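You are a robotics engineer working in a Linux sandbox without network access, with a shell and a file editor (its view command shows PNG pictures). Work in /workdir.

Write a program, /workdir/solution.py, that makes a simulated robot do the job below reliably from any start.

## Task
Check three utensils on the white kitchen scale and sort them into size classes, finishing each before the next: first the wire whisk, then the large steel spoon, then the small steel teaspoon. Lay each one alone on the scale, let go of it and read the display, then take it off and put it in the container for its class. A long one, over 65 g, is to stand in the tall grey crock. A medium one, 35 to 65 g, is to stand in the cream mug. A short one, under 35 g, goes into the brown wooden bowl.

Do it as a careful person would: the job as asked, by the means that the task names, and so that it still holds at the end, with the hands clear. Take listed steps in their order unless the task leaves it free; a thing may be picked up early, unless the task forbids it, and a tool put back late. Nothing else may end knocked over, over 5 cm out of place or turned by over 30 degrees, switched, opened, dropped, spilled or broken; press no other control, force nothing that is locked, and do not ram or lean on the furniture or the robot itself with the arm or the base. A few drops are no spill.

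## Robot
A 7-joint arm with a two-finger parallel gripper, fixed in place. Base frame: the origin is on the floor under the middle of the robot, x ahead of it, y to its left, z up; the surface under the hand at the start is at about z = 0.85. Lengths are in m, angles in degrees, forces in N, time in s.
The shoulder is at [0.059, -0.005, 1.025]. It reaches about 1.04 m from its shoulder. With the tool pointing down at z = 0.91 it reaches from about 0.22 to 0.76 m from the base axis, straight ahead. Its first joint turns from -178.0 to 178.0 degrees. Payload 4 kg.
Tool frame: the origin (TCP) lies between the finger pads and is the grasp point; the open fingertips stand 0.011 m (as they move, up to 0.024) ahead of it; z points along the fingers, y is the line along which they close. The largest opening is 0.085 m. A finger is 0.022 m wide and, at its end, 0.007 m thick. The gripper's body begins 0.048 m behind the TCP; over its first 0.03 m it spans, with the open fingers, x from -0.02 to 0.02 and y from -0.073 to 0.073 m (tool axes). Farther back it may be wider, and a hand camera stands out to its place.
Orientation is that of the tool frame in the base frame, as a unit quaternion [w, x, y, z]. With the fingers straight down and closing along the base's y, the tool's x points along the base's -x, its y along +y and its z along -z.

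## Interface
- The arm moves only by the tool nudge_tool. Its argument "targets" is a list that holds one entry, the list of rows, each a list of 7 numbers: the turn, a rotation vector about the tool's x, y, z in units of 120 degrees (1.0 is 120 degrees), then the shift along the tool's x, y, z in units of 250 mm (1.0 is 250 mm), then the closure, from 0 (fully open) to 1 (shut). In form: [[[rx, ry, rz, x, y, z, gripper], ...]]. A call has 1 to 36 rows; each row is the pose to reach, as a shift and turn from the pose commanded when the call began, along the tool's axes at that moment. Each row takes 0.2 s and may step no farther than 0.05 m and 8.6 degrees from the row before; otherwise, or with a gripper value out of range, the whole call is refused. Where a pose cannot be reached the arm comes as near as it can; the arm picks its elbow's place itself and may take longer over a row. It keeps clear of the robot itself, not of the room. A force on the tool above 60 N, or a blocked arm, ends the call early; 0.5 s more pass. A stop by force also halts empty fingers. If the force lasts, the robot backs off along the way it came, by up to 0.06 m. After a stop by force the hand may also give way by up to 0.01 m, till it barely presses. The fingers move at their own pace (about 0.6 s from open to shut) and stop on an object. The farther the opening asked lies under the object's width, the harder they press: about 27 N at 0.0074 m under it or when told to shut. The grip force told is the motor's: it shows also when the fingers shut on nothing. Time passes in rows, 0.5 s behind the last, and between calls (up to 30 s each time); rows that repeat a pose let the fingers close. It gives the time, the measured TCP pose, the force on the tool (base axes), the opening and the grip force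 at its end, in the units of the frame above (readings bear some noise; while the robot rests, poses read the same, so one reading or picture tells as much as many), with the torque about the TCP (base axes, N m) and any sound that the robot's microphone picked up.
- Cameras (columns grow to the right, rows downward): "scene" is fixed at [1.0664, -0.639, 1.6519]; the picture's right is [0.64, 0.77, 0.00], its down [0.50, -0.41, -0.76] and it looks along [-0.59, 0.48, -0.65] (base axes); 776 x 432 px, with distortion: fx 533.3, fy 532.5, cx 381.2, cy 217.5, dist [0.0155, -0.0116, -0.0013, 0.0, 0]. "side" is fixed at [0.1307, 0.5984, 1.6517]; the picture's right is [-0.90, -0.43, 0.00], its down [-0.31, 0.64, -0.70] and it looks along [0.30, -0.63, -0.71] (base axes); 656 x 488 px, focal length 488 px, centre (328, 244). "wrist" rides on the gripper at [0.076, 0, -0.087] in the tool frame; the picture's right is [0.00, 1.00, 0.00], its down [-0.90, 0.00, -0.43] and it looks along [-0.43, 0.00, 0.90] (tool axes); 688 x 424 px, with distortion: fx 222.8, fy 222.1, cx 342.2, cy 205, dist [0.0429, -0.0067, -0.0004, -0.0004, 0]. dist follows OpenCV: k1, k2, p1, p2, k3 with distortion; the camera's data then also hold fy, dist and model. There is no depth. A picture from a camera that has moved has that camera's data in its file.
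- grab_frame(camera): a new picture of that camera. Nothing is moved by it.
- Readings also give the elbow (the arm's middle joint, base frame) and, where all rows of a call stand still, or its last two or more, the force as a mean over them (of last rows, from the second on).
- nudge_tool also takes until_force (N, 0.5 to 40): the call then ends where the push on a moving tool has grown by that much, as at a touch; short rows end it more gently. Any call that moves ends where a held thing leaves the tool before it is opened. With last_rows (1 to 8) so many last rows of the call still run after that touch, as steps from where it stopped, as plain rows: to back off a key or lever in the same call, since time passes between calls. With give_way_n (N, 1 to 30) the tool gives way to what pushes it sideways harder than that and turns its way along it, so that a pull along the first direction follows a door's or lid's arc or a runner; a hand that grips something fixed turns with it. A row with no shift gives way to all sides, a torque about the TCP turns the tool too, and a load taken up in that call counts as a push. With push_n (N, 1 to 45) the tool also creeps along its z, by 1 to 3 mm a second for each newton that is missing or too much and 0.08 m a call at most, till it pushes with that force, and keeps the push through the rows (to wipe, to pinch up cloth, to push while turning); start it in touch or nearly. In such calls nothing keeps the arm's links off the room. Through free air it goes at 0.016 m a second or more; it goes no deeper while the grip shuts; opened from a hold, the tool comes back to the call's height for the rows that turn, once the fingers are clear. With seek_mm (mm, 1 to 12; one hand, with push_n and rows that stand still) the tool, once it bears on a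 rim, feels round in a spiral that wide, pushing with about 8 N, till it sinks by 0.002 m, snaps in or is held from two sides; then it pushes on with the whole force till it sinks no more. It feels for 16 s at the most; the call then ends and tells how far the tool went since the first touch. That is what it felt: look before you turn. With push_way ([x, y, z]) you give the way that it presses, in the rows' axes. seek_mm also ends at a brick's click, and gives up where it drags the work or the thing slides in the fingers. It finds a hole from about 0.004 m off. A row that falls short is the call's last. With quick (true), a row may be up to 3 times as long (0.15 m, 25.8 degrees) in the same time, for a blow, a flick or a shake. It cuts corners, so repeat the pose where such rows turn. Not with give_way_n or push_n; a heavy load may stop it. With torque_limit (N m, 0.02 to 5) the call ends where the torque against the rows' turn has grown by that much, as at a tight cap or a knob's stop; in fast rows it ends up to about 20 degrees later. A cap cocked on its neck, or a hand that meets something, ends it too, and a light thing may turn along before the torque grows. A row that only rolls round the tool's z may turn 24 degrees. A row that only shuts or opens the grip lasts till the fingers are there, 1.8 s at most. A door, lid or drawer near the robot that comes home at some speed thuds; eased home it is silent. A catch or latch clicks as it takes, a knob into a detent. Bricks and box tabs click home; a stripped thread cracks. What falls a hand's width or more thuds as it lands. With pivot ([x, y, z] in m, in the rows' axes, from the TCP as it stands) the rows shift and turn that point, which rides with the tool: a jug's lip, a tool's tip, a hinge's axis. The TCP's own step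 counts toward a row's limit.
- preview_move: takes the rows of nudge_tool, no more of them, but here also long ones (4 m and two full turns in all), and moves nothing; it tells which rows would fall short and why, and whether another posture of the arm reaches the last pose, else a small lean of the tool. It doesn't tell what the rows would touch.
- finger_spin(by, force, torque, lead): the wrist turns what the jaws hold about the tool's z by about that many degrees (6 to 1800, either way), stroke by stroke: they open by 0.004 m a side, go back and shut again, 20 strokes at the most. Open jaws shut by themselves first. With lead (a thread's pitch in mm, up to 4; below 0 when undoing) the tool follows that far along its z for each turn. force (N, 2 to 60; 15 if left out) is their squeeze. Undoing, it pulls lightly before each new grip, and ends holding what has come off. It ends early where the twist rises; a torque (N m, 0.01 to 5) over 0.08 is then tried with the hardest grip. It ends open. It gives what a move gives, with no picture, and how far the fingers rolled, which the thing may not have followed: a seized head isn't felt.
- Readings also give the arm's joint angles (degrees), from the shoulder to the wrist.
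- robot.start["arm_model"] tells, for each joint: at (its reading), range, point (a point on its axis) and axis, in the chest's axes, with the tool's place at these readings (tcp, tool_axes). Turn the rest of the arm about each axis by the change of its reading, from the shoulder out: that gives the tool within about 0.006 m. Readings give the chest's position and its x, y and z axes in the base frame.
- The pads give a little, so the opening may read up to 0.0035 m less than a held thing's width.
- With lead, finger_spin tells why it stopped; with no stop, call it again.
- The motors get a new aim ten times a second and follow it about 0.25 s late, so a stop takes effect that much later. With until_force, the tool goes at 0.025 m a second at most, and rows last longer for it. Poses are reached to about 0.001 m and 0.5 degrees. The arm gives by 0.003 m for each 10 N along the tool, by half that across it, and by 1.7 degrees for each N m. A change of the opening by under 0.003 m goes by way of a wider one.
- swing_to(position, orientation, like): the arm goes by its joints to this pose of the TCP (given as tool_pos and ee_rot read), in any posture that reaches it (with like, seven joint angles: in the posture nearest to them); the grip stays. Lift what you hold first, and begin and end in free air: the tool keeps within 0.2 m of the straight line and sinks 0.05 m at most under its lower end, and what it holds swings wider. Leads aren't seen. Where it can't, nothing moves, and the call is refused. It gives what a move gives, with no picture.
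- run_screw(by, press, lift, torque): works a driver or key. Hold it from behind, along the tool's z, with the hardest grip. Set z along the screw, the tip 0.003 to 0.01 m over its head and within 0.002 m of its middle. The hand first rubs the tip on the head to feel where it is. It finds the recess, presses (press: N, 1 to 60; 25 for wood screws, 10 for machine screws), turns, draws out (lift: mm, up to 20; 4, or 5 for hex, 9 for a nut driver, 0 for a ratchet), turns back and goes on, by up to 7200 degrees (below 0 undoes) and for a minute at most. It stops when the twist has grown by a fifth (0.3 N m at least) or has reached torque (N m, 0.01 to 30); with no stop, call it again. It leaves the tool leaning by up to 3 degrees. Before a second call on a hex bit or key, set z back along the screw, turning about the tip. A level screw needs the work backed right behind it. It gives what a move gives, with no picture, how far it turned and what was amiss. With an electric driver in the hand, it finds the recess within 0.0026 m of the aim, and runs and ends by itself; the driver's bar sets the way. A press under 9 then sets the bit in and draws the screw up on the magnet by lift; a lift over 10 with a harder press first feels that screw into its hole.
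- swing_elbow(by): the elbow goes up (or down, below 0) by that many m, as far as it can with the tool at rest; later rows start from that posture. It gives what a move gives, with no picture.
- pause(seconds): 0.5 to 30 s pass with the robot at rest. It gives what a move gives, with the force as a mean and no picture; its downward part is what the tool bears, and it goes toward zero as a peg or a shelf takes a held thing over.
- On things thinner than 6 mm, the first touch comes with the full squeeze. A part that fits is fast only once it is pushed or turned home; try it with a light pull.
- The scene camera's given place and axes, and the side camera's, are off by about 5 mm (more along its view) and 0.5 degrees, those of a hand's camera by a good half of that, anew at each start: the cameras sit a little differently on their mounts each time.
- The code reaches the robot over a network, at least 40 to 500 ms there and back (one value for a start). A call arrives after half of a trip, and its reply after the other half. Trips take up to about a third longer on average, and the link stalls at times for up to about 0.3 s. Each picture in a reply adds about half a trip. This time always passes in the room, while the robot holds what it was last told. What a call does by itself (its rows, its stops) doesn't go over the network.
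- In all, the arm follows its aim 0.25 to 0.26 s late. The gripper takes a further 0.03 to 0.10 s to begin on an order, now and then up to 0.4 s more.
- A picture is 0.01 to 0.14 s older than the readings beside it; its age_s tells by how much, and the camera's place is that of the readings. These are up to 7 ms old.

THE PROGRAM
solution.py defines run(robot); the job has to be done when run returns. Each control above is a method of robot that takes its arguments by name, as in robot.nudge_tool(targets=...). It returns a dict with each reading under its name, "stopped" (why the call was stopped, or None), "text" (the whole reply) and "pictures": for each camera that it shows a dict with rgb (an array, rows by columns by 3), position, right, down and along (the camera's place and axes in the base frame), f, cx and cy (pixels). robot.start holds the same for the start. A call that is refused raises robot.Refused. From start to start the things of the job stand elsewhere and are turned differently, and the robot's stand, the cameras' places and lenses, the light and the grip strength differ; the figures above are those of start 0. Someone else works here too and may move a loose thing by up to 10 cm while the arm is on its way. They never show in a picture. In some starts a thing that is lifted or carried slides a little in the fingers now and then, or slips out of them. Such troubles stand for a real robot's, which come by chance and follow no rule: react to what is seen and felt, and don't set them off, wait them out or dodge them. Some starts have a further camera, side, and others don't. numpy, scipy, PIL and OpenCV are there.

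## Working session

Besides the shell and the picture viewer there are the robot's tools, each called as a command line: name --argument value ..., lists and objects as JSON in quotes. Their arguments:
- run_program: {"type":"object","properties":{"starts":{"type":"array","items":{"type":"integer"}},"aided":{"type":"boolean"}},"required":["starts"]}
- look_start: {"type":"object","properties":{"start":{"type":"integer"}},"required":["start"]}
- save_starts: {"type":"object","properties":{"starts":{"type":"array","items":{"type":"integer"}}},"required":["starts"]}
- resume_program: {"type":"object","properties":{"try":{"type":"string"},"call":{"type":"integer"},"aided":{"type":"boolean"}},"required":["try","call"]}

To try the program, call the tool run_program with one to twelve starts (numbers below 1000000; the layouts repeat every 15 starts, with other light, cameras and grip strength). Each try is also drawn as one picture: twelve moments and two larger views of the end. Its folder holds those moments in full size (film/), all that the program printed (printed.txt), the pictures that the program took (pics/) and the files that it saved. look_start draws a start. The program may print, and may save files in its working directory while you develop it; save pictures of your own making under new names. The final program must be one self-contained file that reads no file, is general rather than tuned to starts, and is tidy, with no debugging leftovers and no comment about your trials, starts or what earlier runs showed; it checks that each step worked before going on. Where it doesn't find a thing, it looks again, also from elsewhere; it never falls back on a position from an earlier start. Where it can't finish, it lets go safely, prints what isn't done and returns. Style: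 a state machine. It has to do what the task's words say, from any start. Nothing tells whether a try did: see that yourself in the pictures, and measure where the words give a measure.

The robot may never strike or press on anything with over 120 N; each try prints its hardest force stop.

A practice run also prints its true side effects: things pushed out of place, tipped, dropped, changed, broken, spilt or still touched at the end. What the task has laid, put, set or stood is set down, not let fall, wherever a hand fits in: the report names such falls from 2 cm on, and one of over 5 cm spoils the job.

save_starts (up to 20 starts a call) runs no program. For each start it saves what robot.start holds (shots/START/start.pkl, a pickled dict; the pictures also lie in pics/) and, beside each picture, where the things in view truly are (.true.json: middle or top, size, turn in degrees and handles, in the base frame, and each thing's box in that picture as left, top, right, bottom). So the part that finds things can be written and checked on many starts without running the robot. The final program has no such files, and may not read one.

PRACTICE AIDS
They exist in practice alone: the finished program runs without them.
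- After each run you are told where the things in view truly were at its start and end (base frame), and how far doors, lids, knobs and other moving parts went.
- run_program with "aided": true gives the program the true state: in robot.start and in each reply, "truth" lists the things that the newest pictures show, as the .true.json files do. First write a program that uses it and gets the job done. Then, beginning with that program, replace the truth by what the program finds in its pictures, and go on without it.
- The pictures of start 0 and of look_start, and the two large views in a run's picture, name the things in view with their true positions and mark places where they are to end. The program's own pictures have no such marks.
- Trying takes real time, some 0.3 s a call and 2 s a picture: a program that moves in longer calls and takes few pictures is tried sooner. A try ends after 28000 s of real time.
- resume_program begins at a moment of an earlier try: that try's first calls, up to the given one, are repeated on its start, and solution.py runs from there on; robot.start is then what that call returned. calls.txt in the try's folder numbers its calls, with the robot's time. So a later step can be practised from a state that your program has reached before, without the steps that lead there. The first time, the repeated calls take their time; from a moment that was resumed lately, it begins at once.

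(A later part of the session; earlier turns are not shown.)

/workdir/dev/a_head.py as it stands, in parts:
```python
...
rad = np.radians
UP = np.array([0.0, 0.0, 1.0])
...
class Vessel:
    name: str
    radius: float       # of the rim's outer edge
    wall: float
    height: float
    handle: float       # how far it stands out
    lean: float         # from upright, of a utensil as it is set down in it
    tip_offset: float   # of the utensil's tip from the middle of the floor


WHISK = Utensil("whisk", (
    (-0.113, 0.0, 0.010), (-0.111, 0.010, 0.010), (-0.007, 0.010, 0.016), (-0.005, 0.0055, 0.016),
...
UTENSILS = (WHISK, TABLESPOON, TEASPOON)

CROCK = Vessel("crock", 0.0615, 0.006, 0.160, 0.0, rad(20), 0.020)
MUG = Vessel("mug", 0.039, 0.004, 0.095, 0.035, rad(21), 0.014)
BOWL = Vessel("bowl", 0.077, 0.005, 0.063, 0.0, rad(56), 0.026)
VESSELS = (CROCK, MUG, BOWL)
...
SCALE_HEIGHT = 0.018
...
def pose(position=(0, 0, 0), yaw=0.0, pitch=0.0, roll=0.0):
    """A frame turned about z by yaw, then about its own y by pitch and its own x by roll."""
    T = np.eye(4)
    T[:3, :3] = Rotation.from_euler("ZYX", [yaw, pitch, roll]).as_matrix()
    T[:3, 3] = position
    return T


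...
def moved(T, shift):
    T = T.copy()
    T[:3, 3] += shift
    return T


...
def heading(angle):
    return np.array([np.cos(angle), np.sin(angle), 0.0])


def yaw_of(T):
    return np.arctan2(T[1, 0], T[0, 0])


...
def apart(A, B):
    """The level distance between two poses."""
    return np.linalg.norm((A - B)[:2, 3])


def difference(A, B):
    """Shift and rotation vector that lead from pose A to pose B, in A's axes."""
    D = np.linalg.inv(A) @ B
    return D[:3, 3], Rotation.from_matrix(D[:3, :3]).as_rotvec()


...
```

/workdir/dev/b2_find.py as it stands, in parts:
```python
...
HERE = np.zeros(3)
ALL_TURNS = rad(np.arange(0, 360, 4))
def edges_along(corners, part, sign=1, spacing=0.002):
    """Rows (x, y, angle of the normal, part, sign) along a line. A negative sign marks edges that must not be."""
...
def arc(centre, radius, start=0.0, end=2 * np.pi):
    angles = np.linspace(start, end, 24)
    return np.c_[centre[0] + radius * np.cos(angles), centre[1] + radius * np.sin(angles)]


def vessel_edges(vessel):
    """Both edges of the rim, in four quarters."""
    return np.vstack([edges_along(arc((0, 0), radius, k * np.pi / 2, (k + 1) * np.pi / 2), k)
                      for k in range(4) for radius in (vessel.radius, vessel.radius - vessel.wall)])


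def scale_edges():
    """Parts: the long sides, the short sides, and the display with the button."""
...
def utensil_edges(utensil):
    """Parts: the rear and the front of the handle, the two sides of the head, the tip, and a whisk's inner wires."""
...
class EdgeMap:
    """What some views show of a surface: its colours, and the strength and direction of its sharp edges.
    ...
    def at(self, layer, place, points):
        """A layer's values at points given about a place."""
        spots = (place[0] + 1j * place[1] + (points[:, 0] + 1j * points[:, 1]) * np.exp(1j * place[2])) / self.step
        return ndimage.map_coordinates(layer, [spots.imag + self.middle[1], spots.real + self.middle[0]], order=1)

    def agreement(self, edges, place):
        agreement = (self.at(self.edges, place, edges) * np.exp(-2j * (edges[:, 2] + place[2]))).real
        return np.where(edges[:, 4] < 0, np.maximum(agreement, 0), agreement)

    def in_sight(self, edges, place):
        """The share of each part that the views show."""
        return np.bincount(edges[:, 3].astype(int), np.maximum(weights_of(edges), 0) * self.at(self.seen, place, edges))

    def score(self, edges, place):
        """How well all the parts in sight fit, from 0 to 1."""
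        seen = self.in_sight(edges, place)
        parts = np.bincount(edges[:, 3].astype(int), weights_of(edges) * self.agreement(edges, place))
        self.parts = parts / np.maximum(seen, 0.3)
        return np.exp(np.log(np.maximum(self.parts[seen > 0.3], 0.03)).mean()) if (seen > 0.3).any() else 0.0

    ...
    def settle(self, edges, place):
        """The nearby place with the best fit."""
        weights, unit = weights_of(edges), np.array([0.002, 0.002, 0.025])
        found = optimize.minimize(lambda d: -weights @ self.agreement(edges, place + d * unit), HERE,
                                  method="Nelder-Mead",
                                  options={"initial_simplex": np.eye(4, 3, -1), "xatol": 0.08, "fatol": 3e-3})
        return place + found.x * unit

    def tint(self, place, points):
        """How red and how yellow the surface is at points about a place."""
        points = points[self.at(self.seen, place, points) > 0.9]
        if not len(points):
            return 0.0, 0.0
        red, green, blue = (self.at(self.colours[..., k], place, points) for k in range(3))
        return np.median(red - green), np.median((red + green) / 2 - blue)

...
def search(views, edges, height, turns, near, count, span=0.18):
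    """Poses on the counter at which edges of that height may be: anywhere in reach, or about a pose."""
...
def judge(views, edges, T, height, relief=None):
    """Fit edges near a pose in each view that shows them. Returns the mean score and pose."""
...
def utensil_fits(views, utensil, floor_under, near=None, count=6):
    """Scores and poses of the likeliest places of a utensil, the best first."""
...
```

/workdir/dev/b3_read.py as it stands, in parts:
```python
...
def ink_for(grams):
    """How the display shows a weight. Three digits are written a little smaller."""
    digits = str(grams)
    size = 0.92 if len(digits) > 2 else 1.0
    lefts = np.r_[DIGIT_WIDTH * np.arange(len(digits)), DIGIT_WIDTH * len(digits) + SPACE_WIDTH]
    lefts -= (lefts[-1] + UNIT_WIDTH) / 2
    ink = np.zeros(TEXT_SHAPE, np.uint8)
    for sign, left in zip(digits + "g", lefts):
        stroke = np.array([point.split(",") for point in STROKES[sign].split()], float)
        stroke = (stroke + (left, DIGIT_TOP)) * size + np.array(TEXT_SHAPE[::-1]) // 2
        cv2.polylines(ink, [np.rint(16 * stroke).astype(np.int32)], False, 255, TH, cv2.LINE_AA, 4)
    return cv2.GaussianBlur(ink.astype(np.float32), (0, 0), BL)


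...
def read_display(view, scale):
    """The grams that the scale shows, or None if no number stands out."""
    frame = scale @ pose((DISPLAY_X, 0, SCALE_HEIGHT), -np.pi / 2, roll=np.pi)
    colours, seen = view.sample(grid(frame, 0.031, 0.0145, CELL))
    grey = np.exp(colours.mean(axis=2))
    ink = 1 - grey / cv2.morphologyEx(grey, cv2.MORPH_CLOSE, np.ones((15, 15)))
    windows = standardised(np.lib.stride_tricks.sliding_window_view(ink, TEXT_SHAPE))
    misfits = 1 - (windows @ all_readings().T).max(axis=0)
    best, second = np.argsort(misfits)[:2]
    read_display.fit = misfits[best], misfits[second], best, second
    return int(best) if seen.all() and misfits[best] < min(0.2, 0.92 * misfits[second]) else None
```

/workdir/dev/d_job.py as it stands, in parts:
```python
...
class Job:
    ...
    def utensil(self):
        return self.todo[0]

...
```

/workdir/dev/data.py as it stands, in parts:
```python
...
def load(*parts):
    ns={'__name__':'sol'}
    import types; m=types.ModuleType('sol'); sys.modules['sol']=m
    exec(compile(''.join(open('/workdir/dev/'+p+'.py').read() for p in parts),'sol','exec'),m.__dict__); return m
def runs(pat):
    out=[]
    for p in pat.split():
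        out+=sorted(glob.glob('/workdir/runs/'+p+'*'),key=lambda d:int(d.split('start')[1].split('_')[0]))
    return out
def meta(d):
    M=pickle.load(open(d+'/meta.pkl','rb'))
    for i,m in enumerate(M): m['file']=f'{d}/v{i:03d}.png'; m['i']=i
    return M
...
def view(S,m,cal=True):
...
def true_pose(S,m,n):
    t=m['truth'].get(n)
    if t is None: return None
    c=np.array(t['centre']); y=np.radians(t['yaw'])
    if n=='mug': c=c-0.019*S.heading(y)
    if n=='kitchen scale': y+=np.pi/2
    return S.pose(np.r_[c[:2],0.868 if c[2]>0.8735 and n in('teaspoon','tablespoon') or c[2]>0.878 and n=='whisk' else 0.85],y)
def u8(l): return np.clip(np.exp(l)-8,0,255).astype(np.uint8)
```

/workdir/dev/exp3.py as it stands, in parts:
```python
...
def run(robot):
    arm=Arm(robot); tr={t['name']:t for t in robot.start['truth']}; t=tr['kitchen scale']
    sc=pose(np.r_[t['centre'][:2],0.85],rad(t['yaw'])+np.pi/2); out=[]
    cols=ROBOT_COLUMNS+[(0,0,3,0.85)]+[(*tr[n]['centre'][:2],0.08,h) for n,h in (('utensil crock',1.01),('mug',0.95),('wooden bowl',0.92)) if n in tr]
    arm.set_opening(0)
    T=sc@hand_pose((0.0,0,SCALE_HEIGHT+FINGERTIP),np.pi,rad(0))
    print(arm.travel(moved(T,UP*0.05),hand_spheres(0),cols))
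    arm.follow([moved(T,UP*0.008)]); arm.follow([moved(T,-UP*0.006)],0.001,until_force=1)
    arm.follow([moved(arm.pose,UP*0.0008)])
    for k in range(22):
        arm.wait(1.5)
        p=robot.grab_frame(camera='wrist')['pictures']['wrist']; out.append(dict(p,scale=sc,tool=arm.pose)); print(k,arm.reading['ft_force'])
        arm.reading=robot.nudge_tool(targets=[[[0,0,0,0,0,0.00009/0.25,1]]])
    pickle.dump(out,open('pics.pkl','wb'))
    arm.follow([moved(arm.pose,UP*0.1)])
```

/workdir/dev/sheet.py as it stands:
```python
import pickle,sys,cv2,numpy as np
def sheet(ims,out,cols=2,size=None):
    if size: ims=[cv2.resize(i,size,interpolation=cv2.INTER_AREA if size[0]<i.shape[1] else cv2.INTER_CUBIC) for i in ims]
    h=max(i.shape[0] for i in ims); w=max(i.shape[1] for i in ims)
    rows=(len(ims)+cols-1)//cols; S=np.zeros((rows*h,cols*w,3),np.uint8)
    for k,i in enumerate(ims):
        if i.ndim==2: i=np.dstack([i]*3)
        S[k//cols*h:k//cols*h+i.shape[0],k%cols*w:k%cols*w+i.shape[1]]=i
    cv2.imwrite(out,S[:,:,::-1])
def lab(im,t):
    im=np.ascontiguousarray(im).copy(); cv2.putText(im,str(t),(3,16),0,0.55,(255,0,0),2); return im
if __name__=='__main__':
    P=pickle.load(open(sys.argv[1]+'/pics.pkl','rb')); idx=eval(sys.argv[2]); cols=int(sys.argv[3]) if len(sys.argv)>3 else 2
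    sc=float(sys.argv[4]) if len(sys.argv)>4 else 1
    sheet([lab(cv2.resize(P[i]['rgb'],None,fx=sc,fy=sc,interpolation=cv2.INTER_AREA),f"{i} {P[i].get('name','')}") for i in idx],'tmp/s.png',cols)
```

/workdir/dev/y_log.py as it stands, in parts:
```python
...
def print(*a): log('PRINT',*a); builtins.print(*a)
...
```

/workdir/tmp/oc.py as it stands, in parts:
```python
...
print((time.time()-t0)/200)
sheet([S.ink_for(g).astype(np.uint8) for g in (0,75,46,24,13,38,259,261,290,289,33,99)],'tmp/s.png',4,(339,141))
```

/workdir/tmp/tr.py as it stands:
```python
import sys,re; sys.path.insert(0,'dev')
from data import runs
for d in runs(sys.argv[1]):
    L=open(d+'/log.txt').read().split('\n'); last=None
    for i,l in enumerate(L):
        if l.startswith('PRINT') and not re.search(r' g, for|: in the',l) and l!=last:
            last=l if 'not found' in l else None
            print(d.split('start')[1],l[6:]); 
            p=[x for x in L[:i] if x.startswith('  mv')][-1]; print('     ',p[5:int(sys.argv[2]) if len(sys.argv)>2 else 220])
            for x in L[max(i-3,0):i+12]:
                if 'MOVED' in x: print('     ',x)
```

```bash
cd /workdir; export OMP_NUM_THREADS=1 OPENBLAS_NUM_THREADS=1
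sed -i 's/TH,BL=2,1.6\n//; /^TH,BL=/d; s/255, TH, cv2/255, 2, cv2/; s/(0, 0), BL)/(0, 0), 1.6)/; s/min(0.2, 0.92 \*/min(0.18, 0.95 */' dev/b3_read.py
python tmp/tr.py "008 009 010" 60 | grep -A3 "been moved" | cut -c1-200
cat > tmp/low.py <<'E'
import sys,time,pickle; sys.path.insert(0,'dev')
from data import *
from multiprocessing import Pool
S=load('a_head','b1_view','b2_find'); np.set_printoptions(precision=2,suppress=True,linewidth=200)
for kv in sys.argv[2:]: exec('S.'+kv)
U={u.name:u for u in S.UTENSILS}
def fit(v,u,T):
    E=S.utensil_edges(u); x,_,z=np.array(u.outline).T
    c=S.EdgeMap([v],T,0.17,0.05,0.0012,(x,z)); p=c.settle(E,S.HERE); s=c.score(E,p)
    return s,p,c.parts.copy(),c.in_sight(E,p)
def one(a):
    d,m=a; v=view(S,m); u=U[m['utensil']]; T=true_pose(S,m,u.name)
    if T is None: return None
    rng=np.random.default_rng(m['i']); moved=S.apart(T,m['lying'])>0.008
    g=fit(v,u,m['lying']); B=[]
    for k in range(0 if moved else 8):
        sh=rng.uniform(0.025,0.1)*S.heading(rng.uniform(0,6.28) if k>1 else k*np.pi); X=T@S.pose(sh,rng.uniform(-.3,.3)*(k>1))
        v2=view(S,m); B.append((fit(v2,u,X)[0],sh,k))
    return dict(d=d.split('/')[-1],i=m['i'],u=u.name,moved=moved,g=g,B=B)
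jobs=[(d,m) for d in runs(sys.argv[1]) for m in meta(d) if m['tag']=='pick']
with Pool(2) as p: R=[r for r in p.map(one,jobs,chunksize=3) if r]
for u in U:
    r=[x for x in R if x['u']==u and not x['moved']]; t=np.array([x['g'][0] for x in r]); e=np.array([x['g'][1]*(1000,1000,57.3) for x in r])
    print(u,len(r),np.percentile(t,[0,5,20,50]),'err',e.mean(0),e.std(0),abs(e).max(0),'false',np.percentile([b[0] for x in r for b in x['B'] if b[2]>1],[50,90,99,100]),'axial',np.percentile([b[0] for x in r for b in x['B'] if b[2]<2],[50,90,99,100]))
    for x in sorted(r,key=lambda x:x['g'][0])[:5]: print('    ',x['d'],x['i'],'%.2f'%x['g'][0],x['g'][2],x['g'][3])
    print('  moved',[(x['d'],x['i'],round(float(x['g'][0]),2)) for x in R if x['u']==u and x['moved']])
E
python tmp/low.py "008 009 010"
```

```text
17 teaspoon: it has been moved
      pick/go/move 252.6 [0.2803 0.2689 0.9095] [-0.8, -0.1, 
         MOVED teaspoon [0.305 0.251 0.857] [0.321 0.32  0.857] -41.0 0
19 teaspoon: there is no clear way for the arm
--
20 tablespoon: it has been moved
      pick/go/move 162.1 [ 0.4036 -0.0343  0.9093] [-0.4, -0.
         MOVED tablespoon [ 0.442 -0.03   0.859] [0.513 0.017 0.859] 11.0 0
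20 tablespoon: the handle is not in the fingers
--
21 tablespoon: it has been moved
      pick/go/move 202.7 [0.4389 0.2024 0.9261] [0.4, 0.1, -0
         MOVED tablespoon [0.468 0.174 0.877] [0.44  0.181 0.877] -47.0 0
26 tablespoon: the handle is not in the fingers
--
18 teaspoon: it has been moved
      SW pick 6.8s 116 deg [0.344 0.599 0.911] 0.026 [ 60  53
         MOVED teaspoon [0.32  0.624 0.857] [0.245 0.667 0.857] 138.0 13
27 whisk: it found no way there; nothing moved
whisk 33 [0.51 0.59 0.68 0.71] err [-3.95 -0.6   0.68] [6.59 1.53 1.34] [19.73  4.11  3.8 ] false [0.27 0.73 0.8  0.82] axial [0.53 0.76 0.8  0.82]
     008_start25 9 0.51 [0.37 0.69 0.7  0.71 0.   0.18] [1.   1.   0.28 0.28 0.   0.08]
     008_start17 9 0.58 [0.57 0.6  0.   0.   0.   0.  ] [0.97 0.89 0.   0.   0.   0.  ]
     009_start23 9 0.59 [0.47 0.76 0.   0.   0.   0.  ] [1.   0.92 0.   0.   0.   0.  ]
     009_start16 9 0.62 [0.71 0.53 0.53 0.62 0.   0.  ] [1.   1.   0.22 0.22 0.   0.  ]
     010_start16 9 0.62 [0.7  0.55 0.56 0.63 0.   0.  ] [1.   1.   0.22 0.22 0.   0.  ]
  moved []
tablespoon 35 [0.57 0.65 0.69 0.75] err [1.49 0.23 0.04] [1.87 0.8  0.56] [6.18 1.66 1.33] false [0.09 0.42 0.75 0.8 ] axial [0.22 0.72 0.8  0.81]
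     008_start17 22 0.57 [0.75 0.67 0.41 0.57 0.52] [1.   1.   0.38 0.82 1.  ]
     009_start15 22 0.65 [0.8  0.84 0.44 0.51 0.75] [1.   1.   1.   1.   0.47]
     009_start20 26 0.65 [0.85 0.88 0.4  0.61 0.  ] [1.   1.   0.91 0.91 0.  ]
     009_start22 22 0.66 [0.83 0.84 0.85 0.33 0.21] [1.   1.   1.   1.   0.07]
     009_start16 29 0.67 [0.65 0.83 0.42 0.88 0.29] [1.   1.   0.97 1.   0.21]
  moved [('009_start20', 22, 0.04), ('009_start21', 29, 0.1)]
teaspoon 42 [0.63 0.64 0.69 0.75] err [ 2.08 -0.03  0.12] [1.62 0.66 0.79] [5.85 1.46 1.9 ] false [0.06 0.29 0.54 0.71] axial [0.15 0.38 0.82 0.83]
     009_start21 44 0.63 [0.96 0.91 0.65 0.37 0.49] [1.   1.   0.57 0.81 1.  ]
     008_start17 39 0.64 [0.94 0.54 0.53 0.66 0.58] [1.   1.   0.53 0.94 1.  ]
     009_start23 35 0.64 [0.93 0.93 0.1  0.46 0.42] [1.   1.   0.09 1.   0.88]
     009_start28 47 0.65 [0.96 0.93 0.42 0.71 0.42] [1.   1.   0.55 0.95 1.  ]
     008_start19 54 0.67 [0.88 0.61 0.63 0.49 0.8 ] [1.   1.   0.71 0.81 1.  ]
  moved [('008_start17', 35, 0.04), ('010_start18', 38, 0.06)]
```

```bash
cd /workdir; export OMP_NUM_THREADS=1 OPENBLAS_NUM_THREADS=1
cat > tmp/low2.py <<'E'
import sys,time,pickle; sys.path.insert(0,'dev')
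from data import *
from multiprocessing import Pool
S=load('a_head','b1_view','b2_find'); np.set_printoptions(precision=2,suppress=True,linewidth=200)
STEP=0.0012; TOL=4
for kv in sys.argv[2:]: exec(kv)
U={u.name:u for u in S.UTENSILS}
def handle_edges(u):
    x,half,_=np.array(u.outline).T; k=1+np.argmax(np.abs(np.diff(half)/np.diff(x))[1:-2]); E=[]
    for side in(-1,1):
        o=np.c_[x,side*half]
        E+=[S.edges_along(o[1:k+1],0),S.edges_along(o[:2],1,spacing=.001),S.edges_along(o[k:k+2],2,spacing=.001)]
    return np.vstack(E)
def fit(v,u,T):
    E=handle_edges(u); x,_,z=np.array(u.outline).T
    c=S.EdgeMap([v],T,0.17,0.05,STEP,(x,z)); p=c.settle(E[E[:,3]==0],S.HERE); p[0]=0
    seen=c.in_sight(E,p); parts=[]
    for k in range(3):
        e=E[E[:,3]==k]; parts.append(max(c.agreement(e,p+(dx,0,0)).mean() for dx in np.arange(-TOL,TOL+1)*0.001)/max(seen[k],.3))
    parts=np.array(parts); s=parts[seen>0.5].min() if (seen>.5).any() else 0
    return s,p,parts,seen,c
def one(a):
    d,m=a; v=view(S,m); u=U[m['utensil']]; T=true_pose(S,m,u.name)
    if T is None: return None
    rng=np.random.default_rng(m['i']); moved=S.apart(T,m['lying'])>0.008
    g=fit(v,u,m['lying']); B=[]
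    for k in range(0 if moved else 8):
        sh=rng.uniform(0.025,0.1)*S.heading(rng.uniform(0,6.28) if k>3 else k*np.pi); X=T@S.pose(sh,rng.uniform(-.3,.3)*(k>3))
        B.append((fit(v,u,X)[0],sh,k))
    c=g[4]; e=c.edges; hsv=np.dstack([(np.angle(e)%(2*np.pi))/2/np.pi*180,np.full(e.shape,255),np.abs(e)*255]).astype(np.uint8)
    A=cv2.resize(u8(c.colours),(568,168),interpolation=cv2.INTER_CUBIC); Bm=cv2.resize(cv2.cvtColor(hsv,cv2.COLOR_HSV2RGB),(568,168)); E=handle_edges(u); p=g[1]
    for q in (p[0]+1j*p[1]+(E[:,0]+1j*E[:,1])*np.exp(1j*p[2]))/0.0006: cv2.circle(Bm,(int(q.real+284),int(q.imag+84)),1,(255,255,255),-1)
    return dict(d=d.split('/')[-1],i=m['i'],u=u.name,moved=moved,g=g[:4],B=B,im=lab(np.vstack([A,Bm]),'%s %d %s'%(d.split('/')[-1],m['i'],g[2])))
jobs=[(d,m) for d in runs(sys.argv[1]) for m in meta(d) if m['tag']=='pick']
with Pool(2) as p: R=[r for r in p.map(one,jobs,chunksize=3) if r]
ims=[]
for u in U:
    r=[x for x in R if x['u']==u and not x['moved']]; t=np.array([x['g'][0] for x in r]); e=np.array([x['g'][1]*(1000,1000,57.3) for x in r])
    print(u,len(r),np.percentile(t,[0,5,20,50]),'err',e.mean(0),e.std(0),abs(e).max(0),'false',np.percentile([b[0] for x in r for b in x['B'] if b[2]>3],[50,90,99,100]),'axial',np.percentile([b[0] for x in r for b in x['B'] if b[2]<4],[50,90,99,100]))
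    for x in sorted(r,key=lambda x:x['g'][0])[:4]: print('    ',x['d'],x['i'],'%.2f'%x['g'][0],x['g'][2],x['g'][3]); ims.append(x['im'])
    print('  moved',[(x['d'],x['i'],round(float(x['g'][0]),2)) for x in R if x['u']==u and x['moved']])
sheet(ims,'tmp/s.png',3)
E
python tmp/low2.py "008 009 010"
```

```text
whisk 33 [-0.58 -0.55 -0.43 -0.38] err [ 0.   -1.13  0.33] [0.   1.7  1.55] [0.   7.17 6.7 ] false [-0.03  0.09  0.43  0.64] axial [-0.58 -0.36  0.04  0.07]
     009_start23 16 -0.58 [ 0.82  0.2  -0.58] [0.99 1.   1.  ]
     009_start24 16 -0.57 [ 0.87  0.06 -0.57] [1. 1. 1.]
     009_start20 16 -0.54 [ 0.83 -0.1  -0.54] [1. 1. 1.]
     008_start17 16 -0.52 [ 0.86  0.01 -0.52] [1. 1. 1.]
  moved []
tablespoon 35 [0.18 0.29 0.43 0.64] err [0.   0.29 0.12] [0.   0.83 0.8 ] [0.   1.67 1.58] false [0.   0.13 0.45 0.63] axial [-0.11  0.02  0.14  0.19]
     009_start15 22 0.18 [0.92 0.76 0.18] [1. 1. 1.]
     008_start17 22 0.27 [0.8  0.71 0.27] [1. 1. 1.]
     009_start26 26 0.30 [0.79 0.3  0.59] [1. 1. 1.]
     009_start23 22 0.40 [0.92 0.71 0.4 ] [1.   1.   0.94]
  moved [('009_start20', 22, 0.03), ('009_start21', 29, -0.27)]
teaspoon 42 [0.16 0.3  0.43 0.57] err [0.   0.08 0.17] [0.   0.86 1.37] [0.   2.04 3.75] false [0.   0.05 0.31 0.45] axial [-0.05  0.05  0.17  0.24]
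     008_start19 54 0.16 [0.74 0.52 0.16] [1.   1.   0.87]
     008_start25 35 0.28 [0.88 0.28 0.65] [1. 1. 1.]
     008_start19 56 0.30 [0.85 0.5  0.3 ] [1.   1.   0.87]
     009_start28 43 0.33 [0.95 0.63 0.33] [1. 1. 1.]
  moved [('008_start17', 35, 0.01), ('010_start18', 38, 0.0)]
```

View /workdir/tmp/s.png

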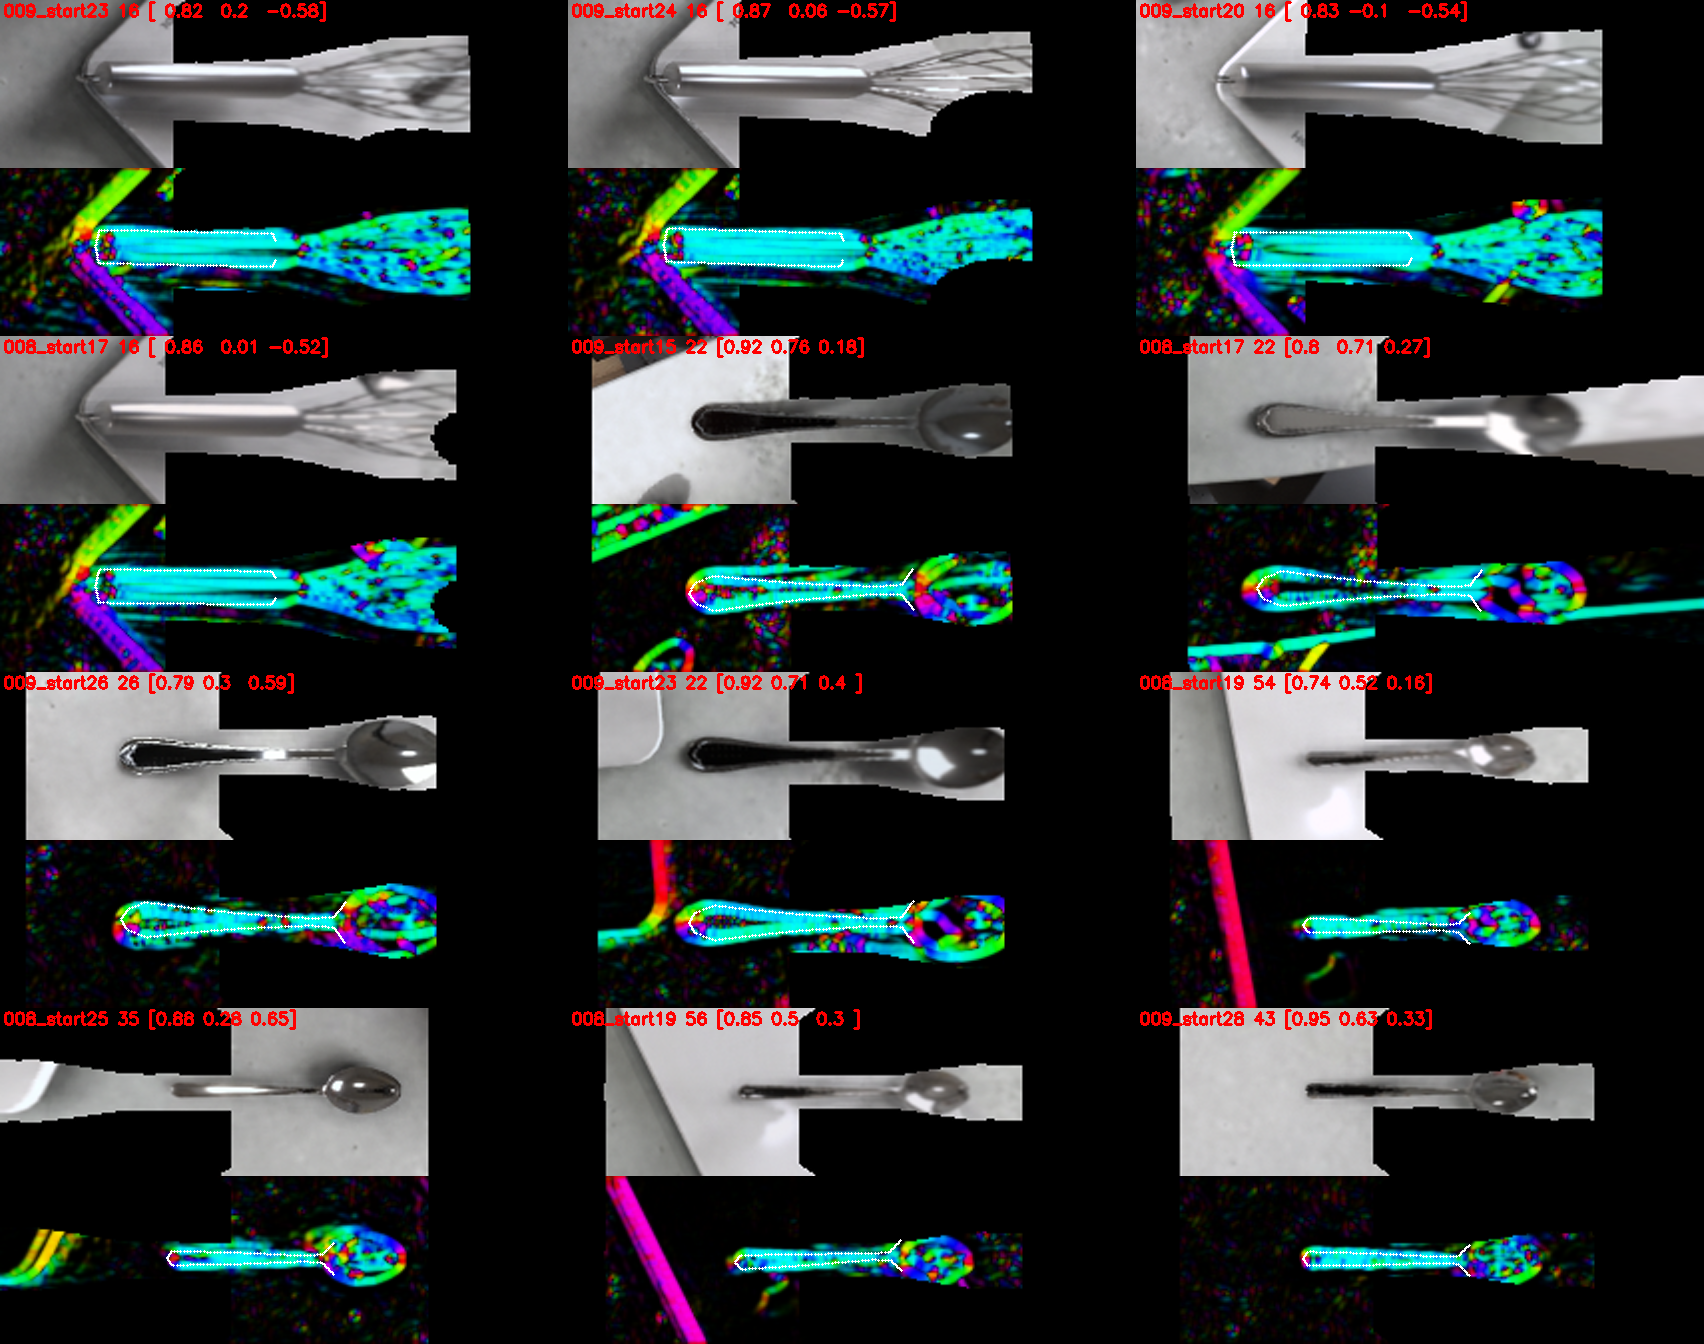

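```bash
cd /workdir; export OMP_NUM_THREADS=1 OPENBLAS_NUM_THREADS=1
python - <<'E'
s=open('tmp/low2.py').read()
a=s.index('def fit(');b=s.index('def one(')
s=s[:a]+'''def fit(v,u,T):
    E=S.utensil_edges(u); x,_,z=np.array(u.outline).T
    c=S.EdgeMap([v],T,0.17,0.05,STEP,(x,z)); p=c.settle(E,S.HERE); s=c.score(E,p); p[0]=0
    e=E[(E[:,4]>0)&(E[:,0]>x[0]+0.005)&(E[:,0]<x[0]+0.021)]
    a=c.agreement(e,p).mean(); b=max(c.agreement(e,p-(0.037,0,0)).mean(),0)
    return min(s,a-b),p,np.array([s,a,b]),c.in_sight(e,p-(0.037,0,0)),c
'''+s[b:]
open('tmp/low3.py','w').write(s)
E
python tmp/low3.py "008 009 010"
```

```text
whisk 33 [0.15 0.22 0.41 0.57] err [ 0.   -0.6   0.68] [0.   1.53 1.34] [0.   4.11 3.8 ] false [0.01 0.39 0.7  0.74] axial [-0.02  0.1   0.26  0.56]
     010_start18 12 0.15 [0.71 0.38 0.23] [1.]
     009_start18 23 0.21 [0.71 0.4  0.19] [1.]
     009_start23 9 0.24 [0.59 0.46 0.22] [1.]
     008_start17 9 0.35 [0.58 0.42 0.07] [1.]
  moved []
tablespoon 35 [0.57 0.64 0.67 0.72] err [0.   0.23 0.04] [0.   0.8  0.56] [0.   1.66 1.33] false [0.   0.18 0.35 0.38] axial [-0.01  0.16  0.34  0.38]
     008_start17 22 0.57 [0.57 0.87 0.  ] [1.]
     009_start20 33 0.64 [0.69 0.64 0.  ] [1.]
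     009_start15 22 0.65 [0.65 0.8  0.  ] [1.]
     009_start21 31 0.65 [0.74 0.65 0.  ] [1.]
  moved [('009_start20', 22, 0.04), ('009_start21', 29, 0.1)]
teaspoon 42 [0.63 0.64 0.69 0.75] err [ 0.   -0.03  0.12] [0.   0.66 0.79] [0.   1.46 1.9 ] false [0.   0.11 0.36 0.61] axial [-0.02  0.14  0.22  0.23]
     009_start21 44 0.63 [0.63 0.97 0.  ] [1.]
     008_start17 39 0.64 [0.64 0.96 0.01] [1.]
     009_start23 35 0.64 [0.64 0.96 0.04] [1.]
     009_start28 47 0.65 [0.65 0.97 0.  ] [1.]
  moved [('008_start17', 35, -0.01), ('010_start18', 38, -0.02)]
```

```bash
cd /workdir; export OMP_NUM_THREADS=1 OPENBLAS_NUM_THREADS=1
python - <<'E'
s=open('dev/a_head.py').read()
s=s.replace('''    tip_offset: float   # of the utensil's tip from the middle of the floor
''','''    tip_offset: float   # of the utensil's tip from the middle of the floor
    red: tuple          # range of log(red / green) on its inside
    yellow: tuple       # range of log(red and green / blue) on its inside
''')
s=s.replace('rad(20), 0.020)','rad(20), 0.020, (-0.08, 0.10), (-0.10, 0.11))').replace('rad(21), 0.014)','rad(21), 0.014, (-0.01, 0.20), (0.09, 0.42))').replace('rad(56), 0.026)','rad(56), 0.026, (0.22, 0.80), (0.35, 1.50))')
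open('dev/a_head.py','w').write(s)
s=open('dev/b2_find.py').read().rstrip()+'''


def in_line(A, B):
    """Whether two utensils' poses share their long axis and overlap."""
    x, y, _ = difference(A, B)[0]
    return abs(x) < 0.08 and abs(y) < 0.012 and abs(np.sin(yaw_of(A) - yaw_of(B))) < 0.25


def likely_utensils(views, utensil, floor_under):
    return [T for score, T in utensil_fits(views, utensil, floor_under)[:4] if score > 0.2]


def find_utensil(view, utensil, floor_under, near):
    """The utensil's pose about a place, unless what lies there looks more like another one."""
    fits = {kind: utensil_fits([view], kind, floor_under, near, 4) for kind in UTENSILS}
    rivals = [fit for kind in UTENSILS if kind is not utensil for fit in fits[kind]]
    find_utensil.fits = fits
    for score, T in fits[utensil]:
        if score > 0.42 and not any(other > score and in_line(T, place) for other, place in rivals):
            return T
    return None


def still_lying(view, utensil, T):
    """Whether a view from just above the handle shows it at T, with its end where it should be."""
    edges, (x, _, heights) = utensil_edges(utensil), np.array(utensil.outline).T
    chart = EdgeMap([view], T, 0.17, 0.05, 0.0012, (x, heights))
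    place = chart.settle(edges, HERE)
    end = edges[(edges[:, 4] > 0) & (np.abs(edges[:, 0] - x[0] - 0.013) < 0.008)]
    within, beyond = (chart.agreement(end, (shift, *place[1:])).mean() for shift in (0, -0.037))
    still_lying.fit = chart.score(edges, place), within, beyond, place
    return (chart.score(edges, place) > 0.42 and within - max(beyond, 0) > 0.33
            and abs(place[1] + utensil.grip_x * place[2]) < 0.006)


def find_scale(views, near=None):
    edges = scale_edges()
    fits = [judge(views, edges, T, SCALE_HEIGHT) for T in search(views, edges, SCALE_HEIGHT, ALL_TURNS, near, 3)]
    score, T = max(fits, key=lambda fit: fit[0], default=(0, None))
    return T if score > 0.52 else None


def has_colour_of(views, vessel, T):
    """Whether the inside of a rim at T has the vessel's colour, and what it stands on is the grey counter."""
    inside = EdgeMap(views, moved(T, UP * vessel.height), 0.08, 0.08, 0.002)
    red, yellow = inside.tint(np.vstack([arc((0, 0), share * (vessel.radius - vessel.wall)) for share in (0.5, 0.7, 0.85)]))
    _, around = EdgeMap(views, T, 0.12, 0.12, 0.003).tint(arc((0, 0), vessel.radius + 0.03))
    return vessel.red[0] < red < vessel.red[1] and vessel.yellow[0] < yellow < vessel.yellow[1] and around < yellow + 0.06


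def find_vessel(views, vessel, near=None):
    edges = vessel_edges(vessel)
    fits = [judge(views, edges, T, vessel.height) for T in search(views, edges, vessel.height, [0.0], near, 8)]
    for score, T in sorted(fits, key=lambda fit: -fit[0]):
        if score > (0.22 if near is None else 0.36) and has_colour_of(views, vessel, T):
            return pose(T[:3, 3])
    return None


def edges_inside(view, vessel, T):
    """The strength of the edges that are seen through a vessel's mouth."""
    radius = vessel.radius - vessel.wall - 0.004
    chart = EdgeMap([view], moved(T, UP * vessel.height), radius, radius, 0.001)
    rows, columns = np.indices(chart.edges.shape)
    return np.abs(chart.edges) * (np.hypot(rows - chart.middle[1], columns - chart.middle[0]) * chart.step < radius)


def has_gained(before, after):
    """Whether a vessel's inside shows a utensil's worth of new edges (square millimetres)."""
    new = after - ndimage.maximum_filter(before, 5) > 0.4
    has_gained.n = new.sum()
    return new.sum() > 60


'''
s=s.replace('''    def tint(self, place, points):
        """How red and how yellow the surface is at points about a place."""
        points = points[self.at(self.seen, place, points) > 0.9]''','''    def tint(self, points):
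        """How red and how yellow the surface is at some points."""
        points = points[self.at(self.seen, HERE, points) > 0.9]''').replace("self.at(self.colours[..., k], place, points)","self.at(self.colours[..., k], HERE, points)")
open('dev/b2_find.py','w').write(s)
E
cat > tmp/ins.py <<'E'
import sys,time,pickle; sys.path.insert(0,'dev')
from data import *
from multiprocessing import Pool
S=load('a_head','b1_view','b2_find'); np.set_printoptions(precision=2,suppress=True,linewidth=200)
NAMES={'crock':'utensil crock','mug':'mug','bowl':'wooden bowl','scale':'kitchen scale'}
VS={v.name:v for v in S.VESSELS}
def get(m,n):
    v=view(S,m); T0=true_pose(S,m,NAMES[n])
    T=None if T0 is None else S.find_vessel([v],VS[n],T0)
    if T is None: return None
    e=S.edges_inside(v,VS[n],T); c=S.EdgeMap([v],S.moved(T,S.UP*VS[n].height),.07,.07,.001)
    return e,u8(c.colours),v.position,c.seen.mean()
def one(d):
    M=meta(d); out=[]
    for n in VS:
        a=[m for m in M if m['tag']=='inspect/look_at_vessel' and m['vessel']==n]; b=[m for m in M if m['tag']=='confirm/look_at_vessel' and m['vessel']==n]
        if not a or not b: continue
        A,B=get(a[-1],n),get(b[-1],n)
        if A is None or B is None: print('MISS',d,n); continue
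        S.has_gained(A[0],B[0]); g=S.has_gained.n; neg=[]
        for m in M:
            if m['i']<a[-1]['i'] and m['cam']=='wrist' and (m['tag']=='survey' or 'vessel' in m['tag']):
                C=get(m,n)
                if C is not None and C[3]>0.9: S.has_gained(A[0],C[0]); neg.append((round(np.linalg.norm(C[2]-A[2]),2).item(),int(S.has_gained.n)))
        S.has_gained(B[0],A[0]); rev=S.has_gained.n
        E=lambda e:np.dstack([cv2.copyMakeBorder((e*255).astype(np.uint8),0,141-e.shape[0],0,141-e.shape[0],0)]*3)
        out.append((n,d.split('/')[-1],g,rev,np.linalg.norm(A[2]-B[2]),sorted(neg)[:2],lab(np.hstack([A[1],B[1],E(A[0]),E(B[0])]),g)))
    return out
with Pool(2) as p: R=sum(p.map(one,runs(sys.argv[1])),[])
ims=[]
for n in VS:
    r=sorted([x for x in R if x[0]==n],key=lambda x:x[2]); print(n,[int(x[2]) for x in r],'rev',[int(x[3]) for x in r],np.array([x[4] for x in r])); print('   ',sorted(sum([x[5] for x in r],[]))[:14]); ims+=[x[6] for x in r[:6]]
sheet(ims,'tmp/s.png',3)
E
python tmp/ins.py "008 009 010"
```

```text
crock [1252, 1289, 1297, 1301, 1303, 1311, 1331, 1364, 1375, 1384, 1421, 1603, 1653, 1708, 1771] rev [26, 61, 36, 3, 8, 60, 60, 27, 37, 11, 20, 61, 34, 10, 64] [0. 0. 0. 0. 0. 0. 0. 0. 0. 0. 0. 0. 0. 0. 0.]
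    [(0.11, 348), (0.11, 416), (0.13, 295), (0.17, 201), (0.22, 92), (0.22, 308), (0.23, 35), (0.24, 90), (0.28, 55), (0.28, 107), (0.29, 105), (0.3, 18), (0.3, 36), (0.3, 56)]
mug [176, 208, 226, 245, 247, 255, 281, 309, 312, 322, 327, 369, 374, 389, 393] rev [0, 0, 0, 0, 0, 0, 9, 0, 0, 0, 0, 0, 4, 3, 1] [0. 0. 0. 0. 0. 0. 0. 0. 0. 0. 0. 0. 0. 0. 0.]
    [(0.13, 152), (0.14, 135), (0.15, 86), (0.15, 110), (0.15, 240), (0.18, 156), (0.18, 169), (0.2, 8), (0.2, 9), (0.22, 113), (0.23, 86), (0.24, 116), (0.24, 126), (0.28, 1)]
bowl [479, 485, 503, 586, 625, 626, 707, 742, 747, 802, 907, 1066, 1087, 1096, 1333] rev [0, 4, 0, 1, 0, 4, 0, 0, 37, 0, 0, 1, 0, 2, 2] [0.   0.   0.   0.   0.   0.   0.   0.   0.   0.   0.   0.01 0.   0.   0.  ]
    [(0.2, 21), (0.2, 41), (0.21, 38), (0.22, 120), (0.24, 7), (0.25, 10), (0.25, 77), (0.25, 159), (0.25, 321), (0.27, 270), (0.28, 78), (0.28, 95), (0.28, 108), (0.28, 117)]
```

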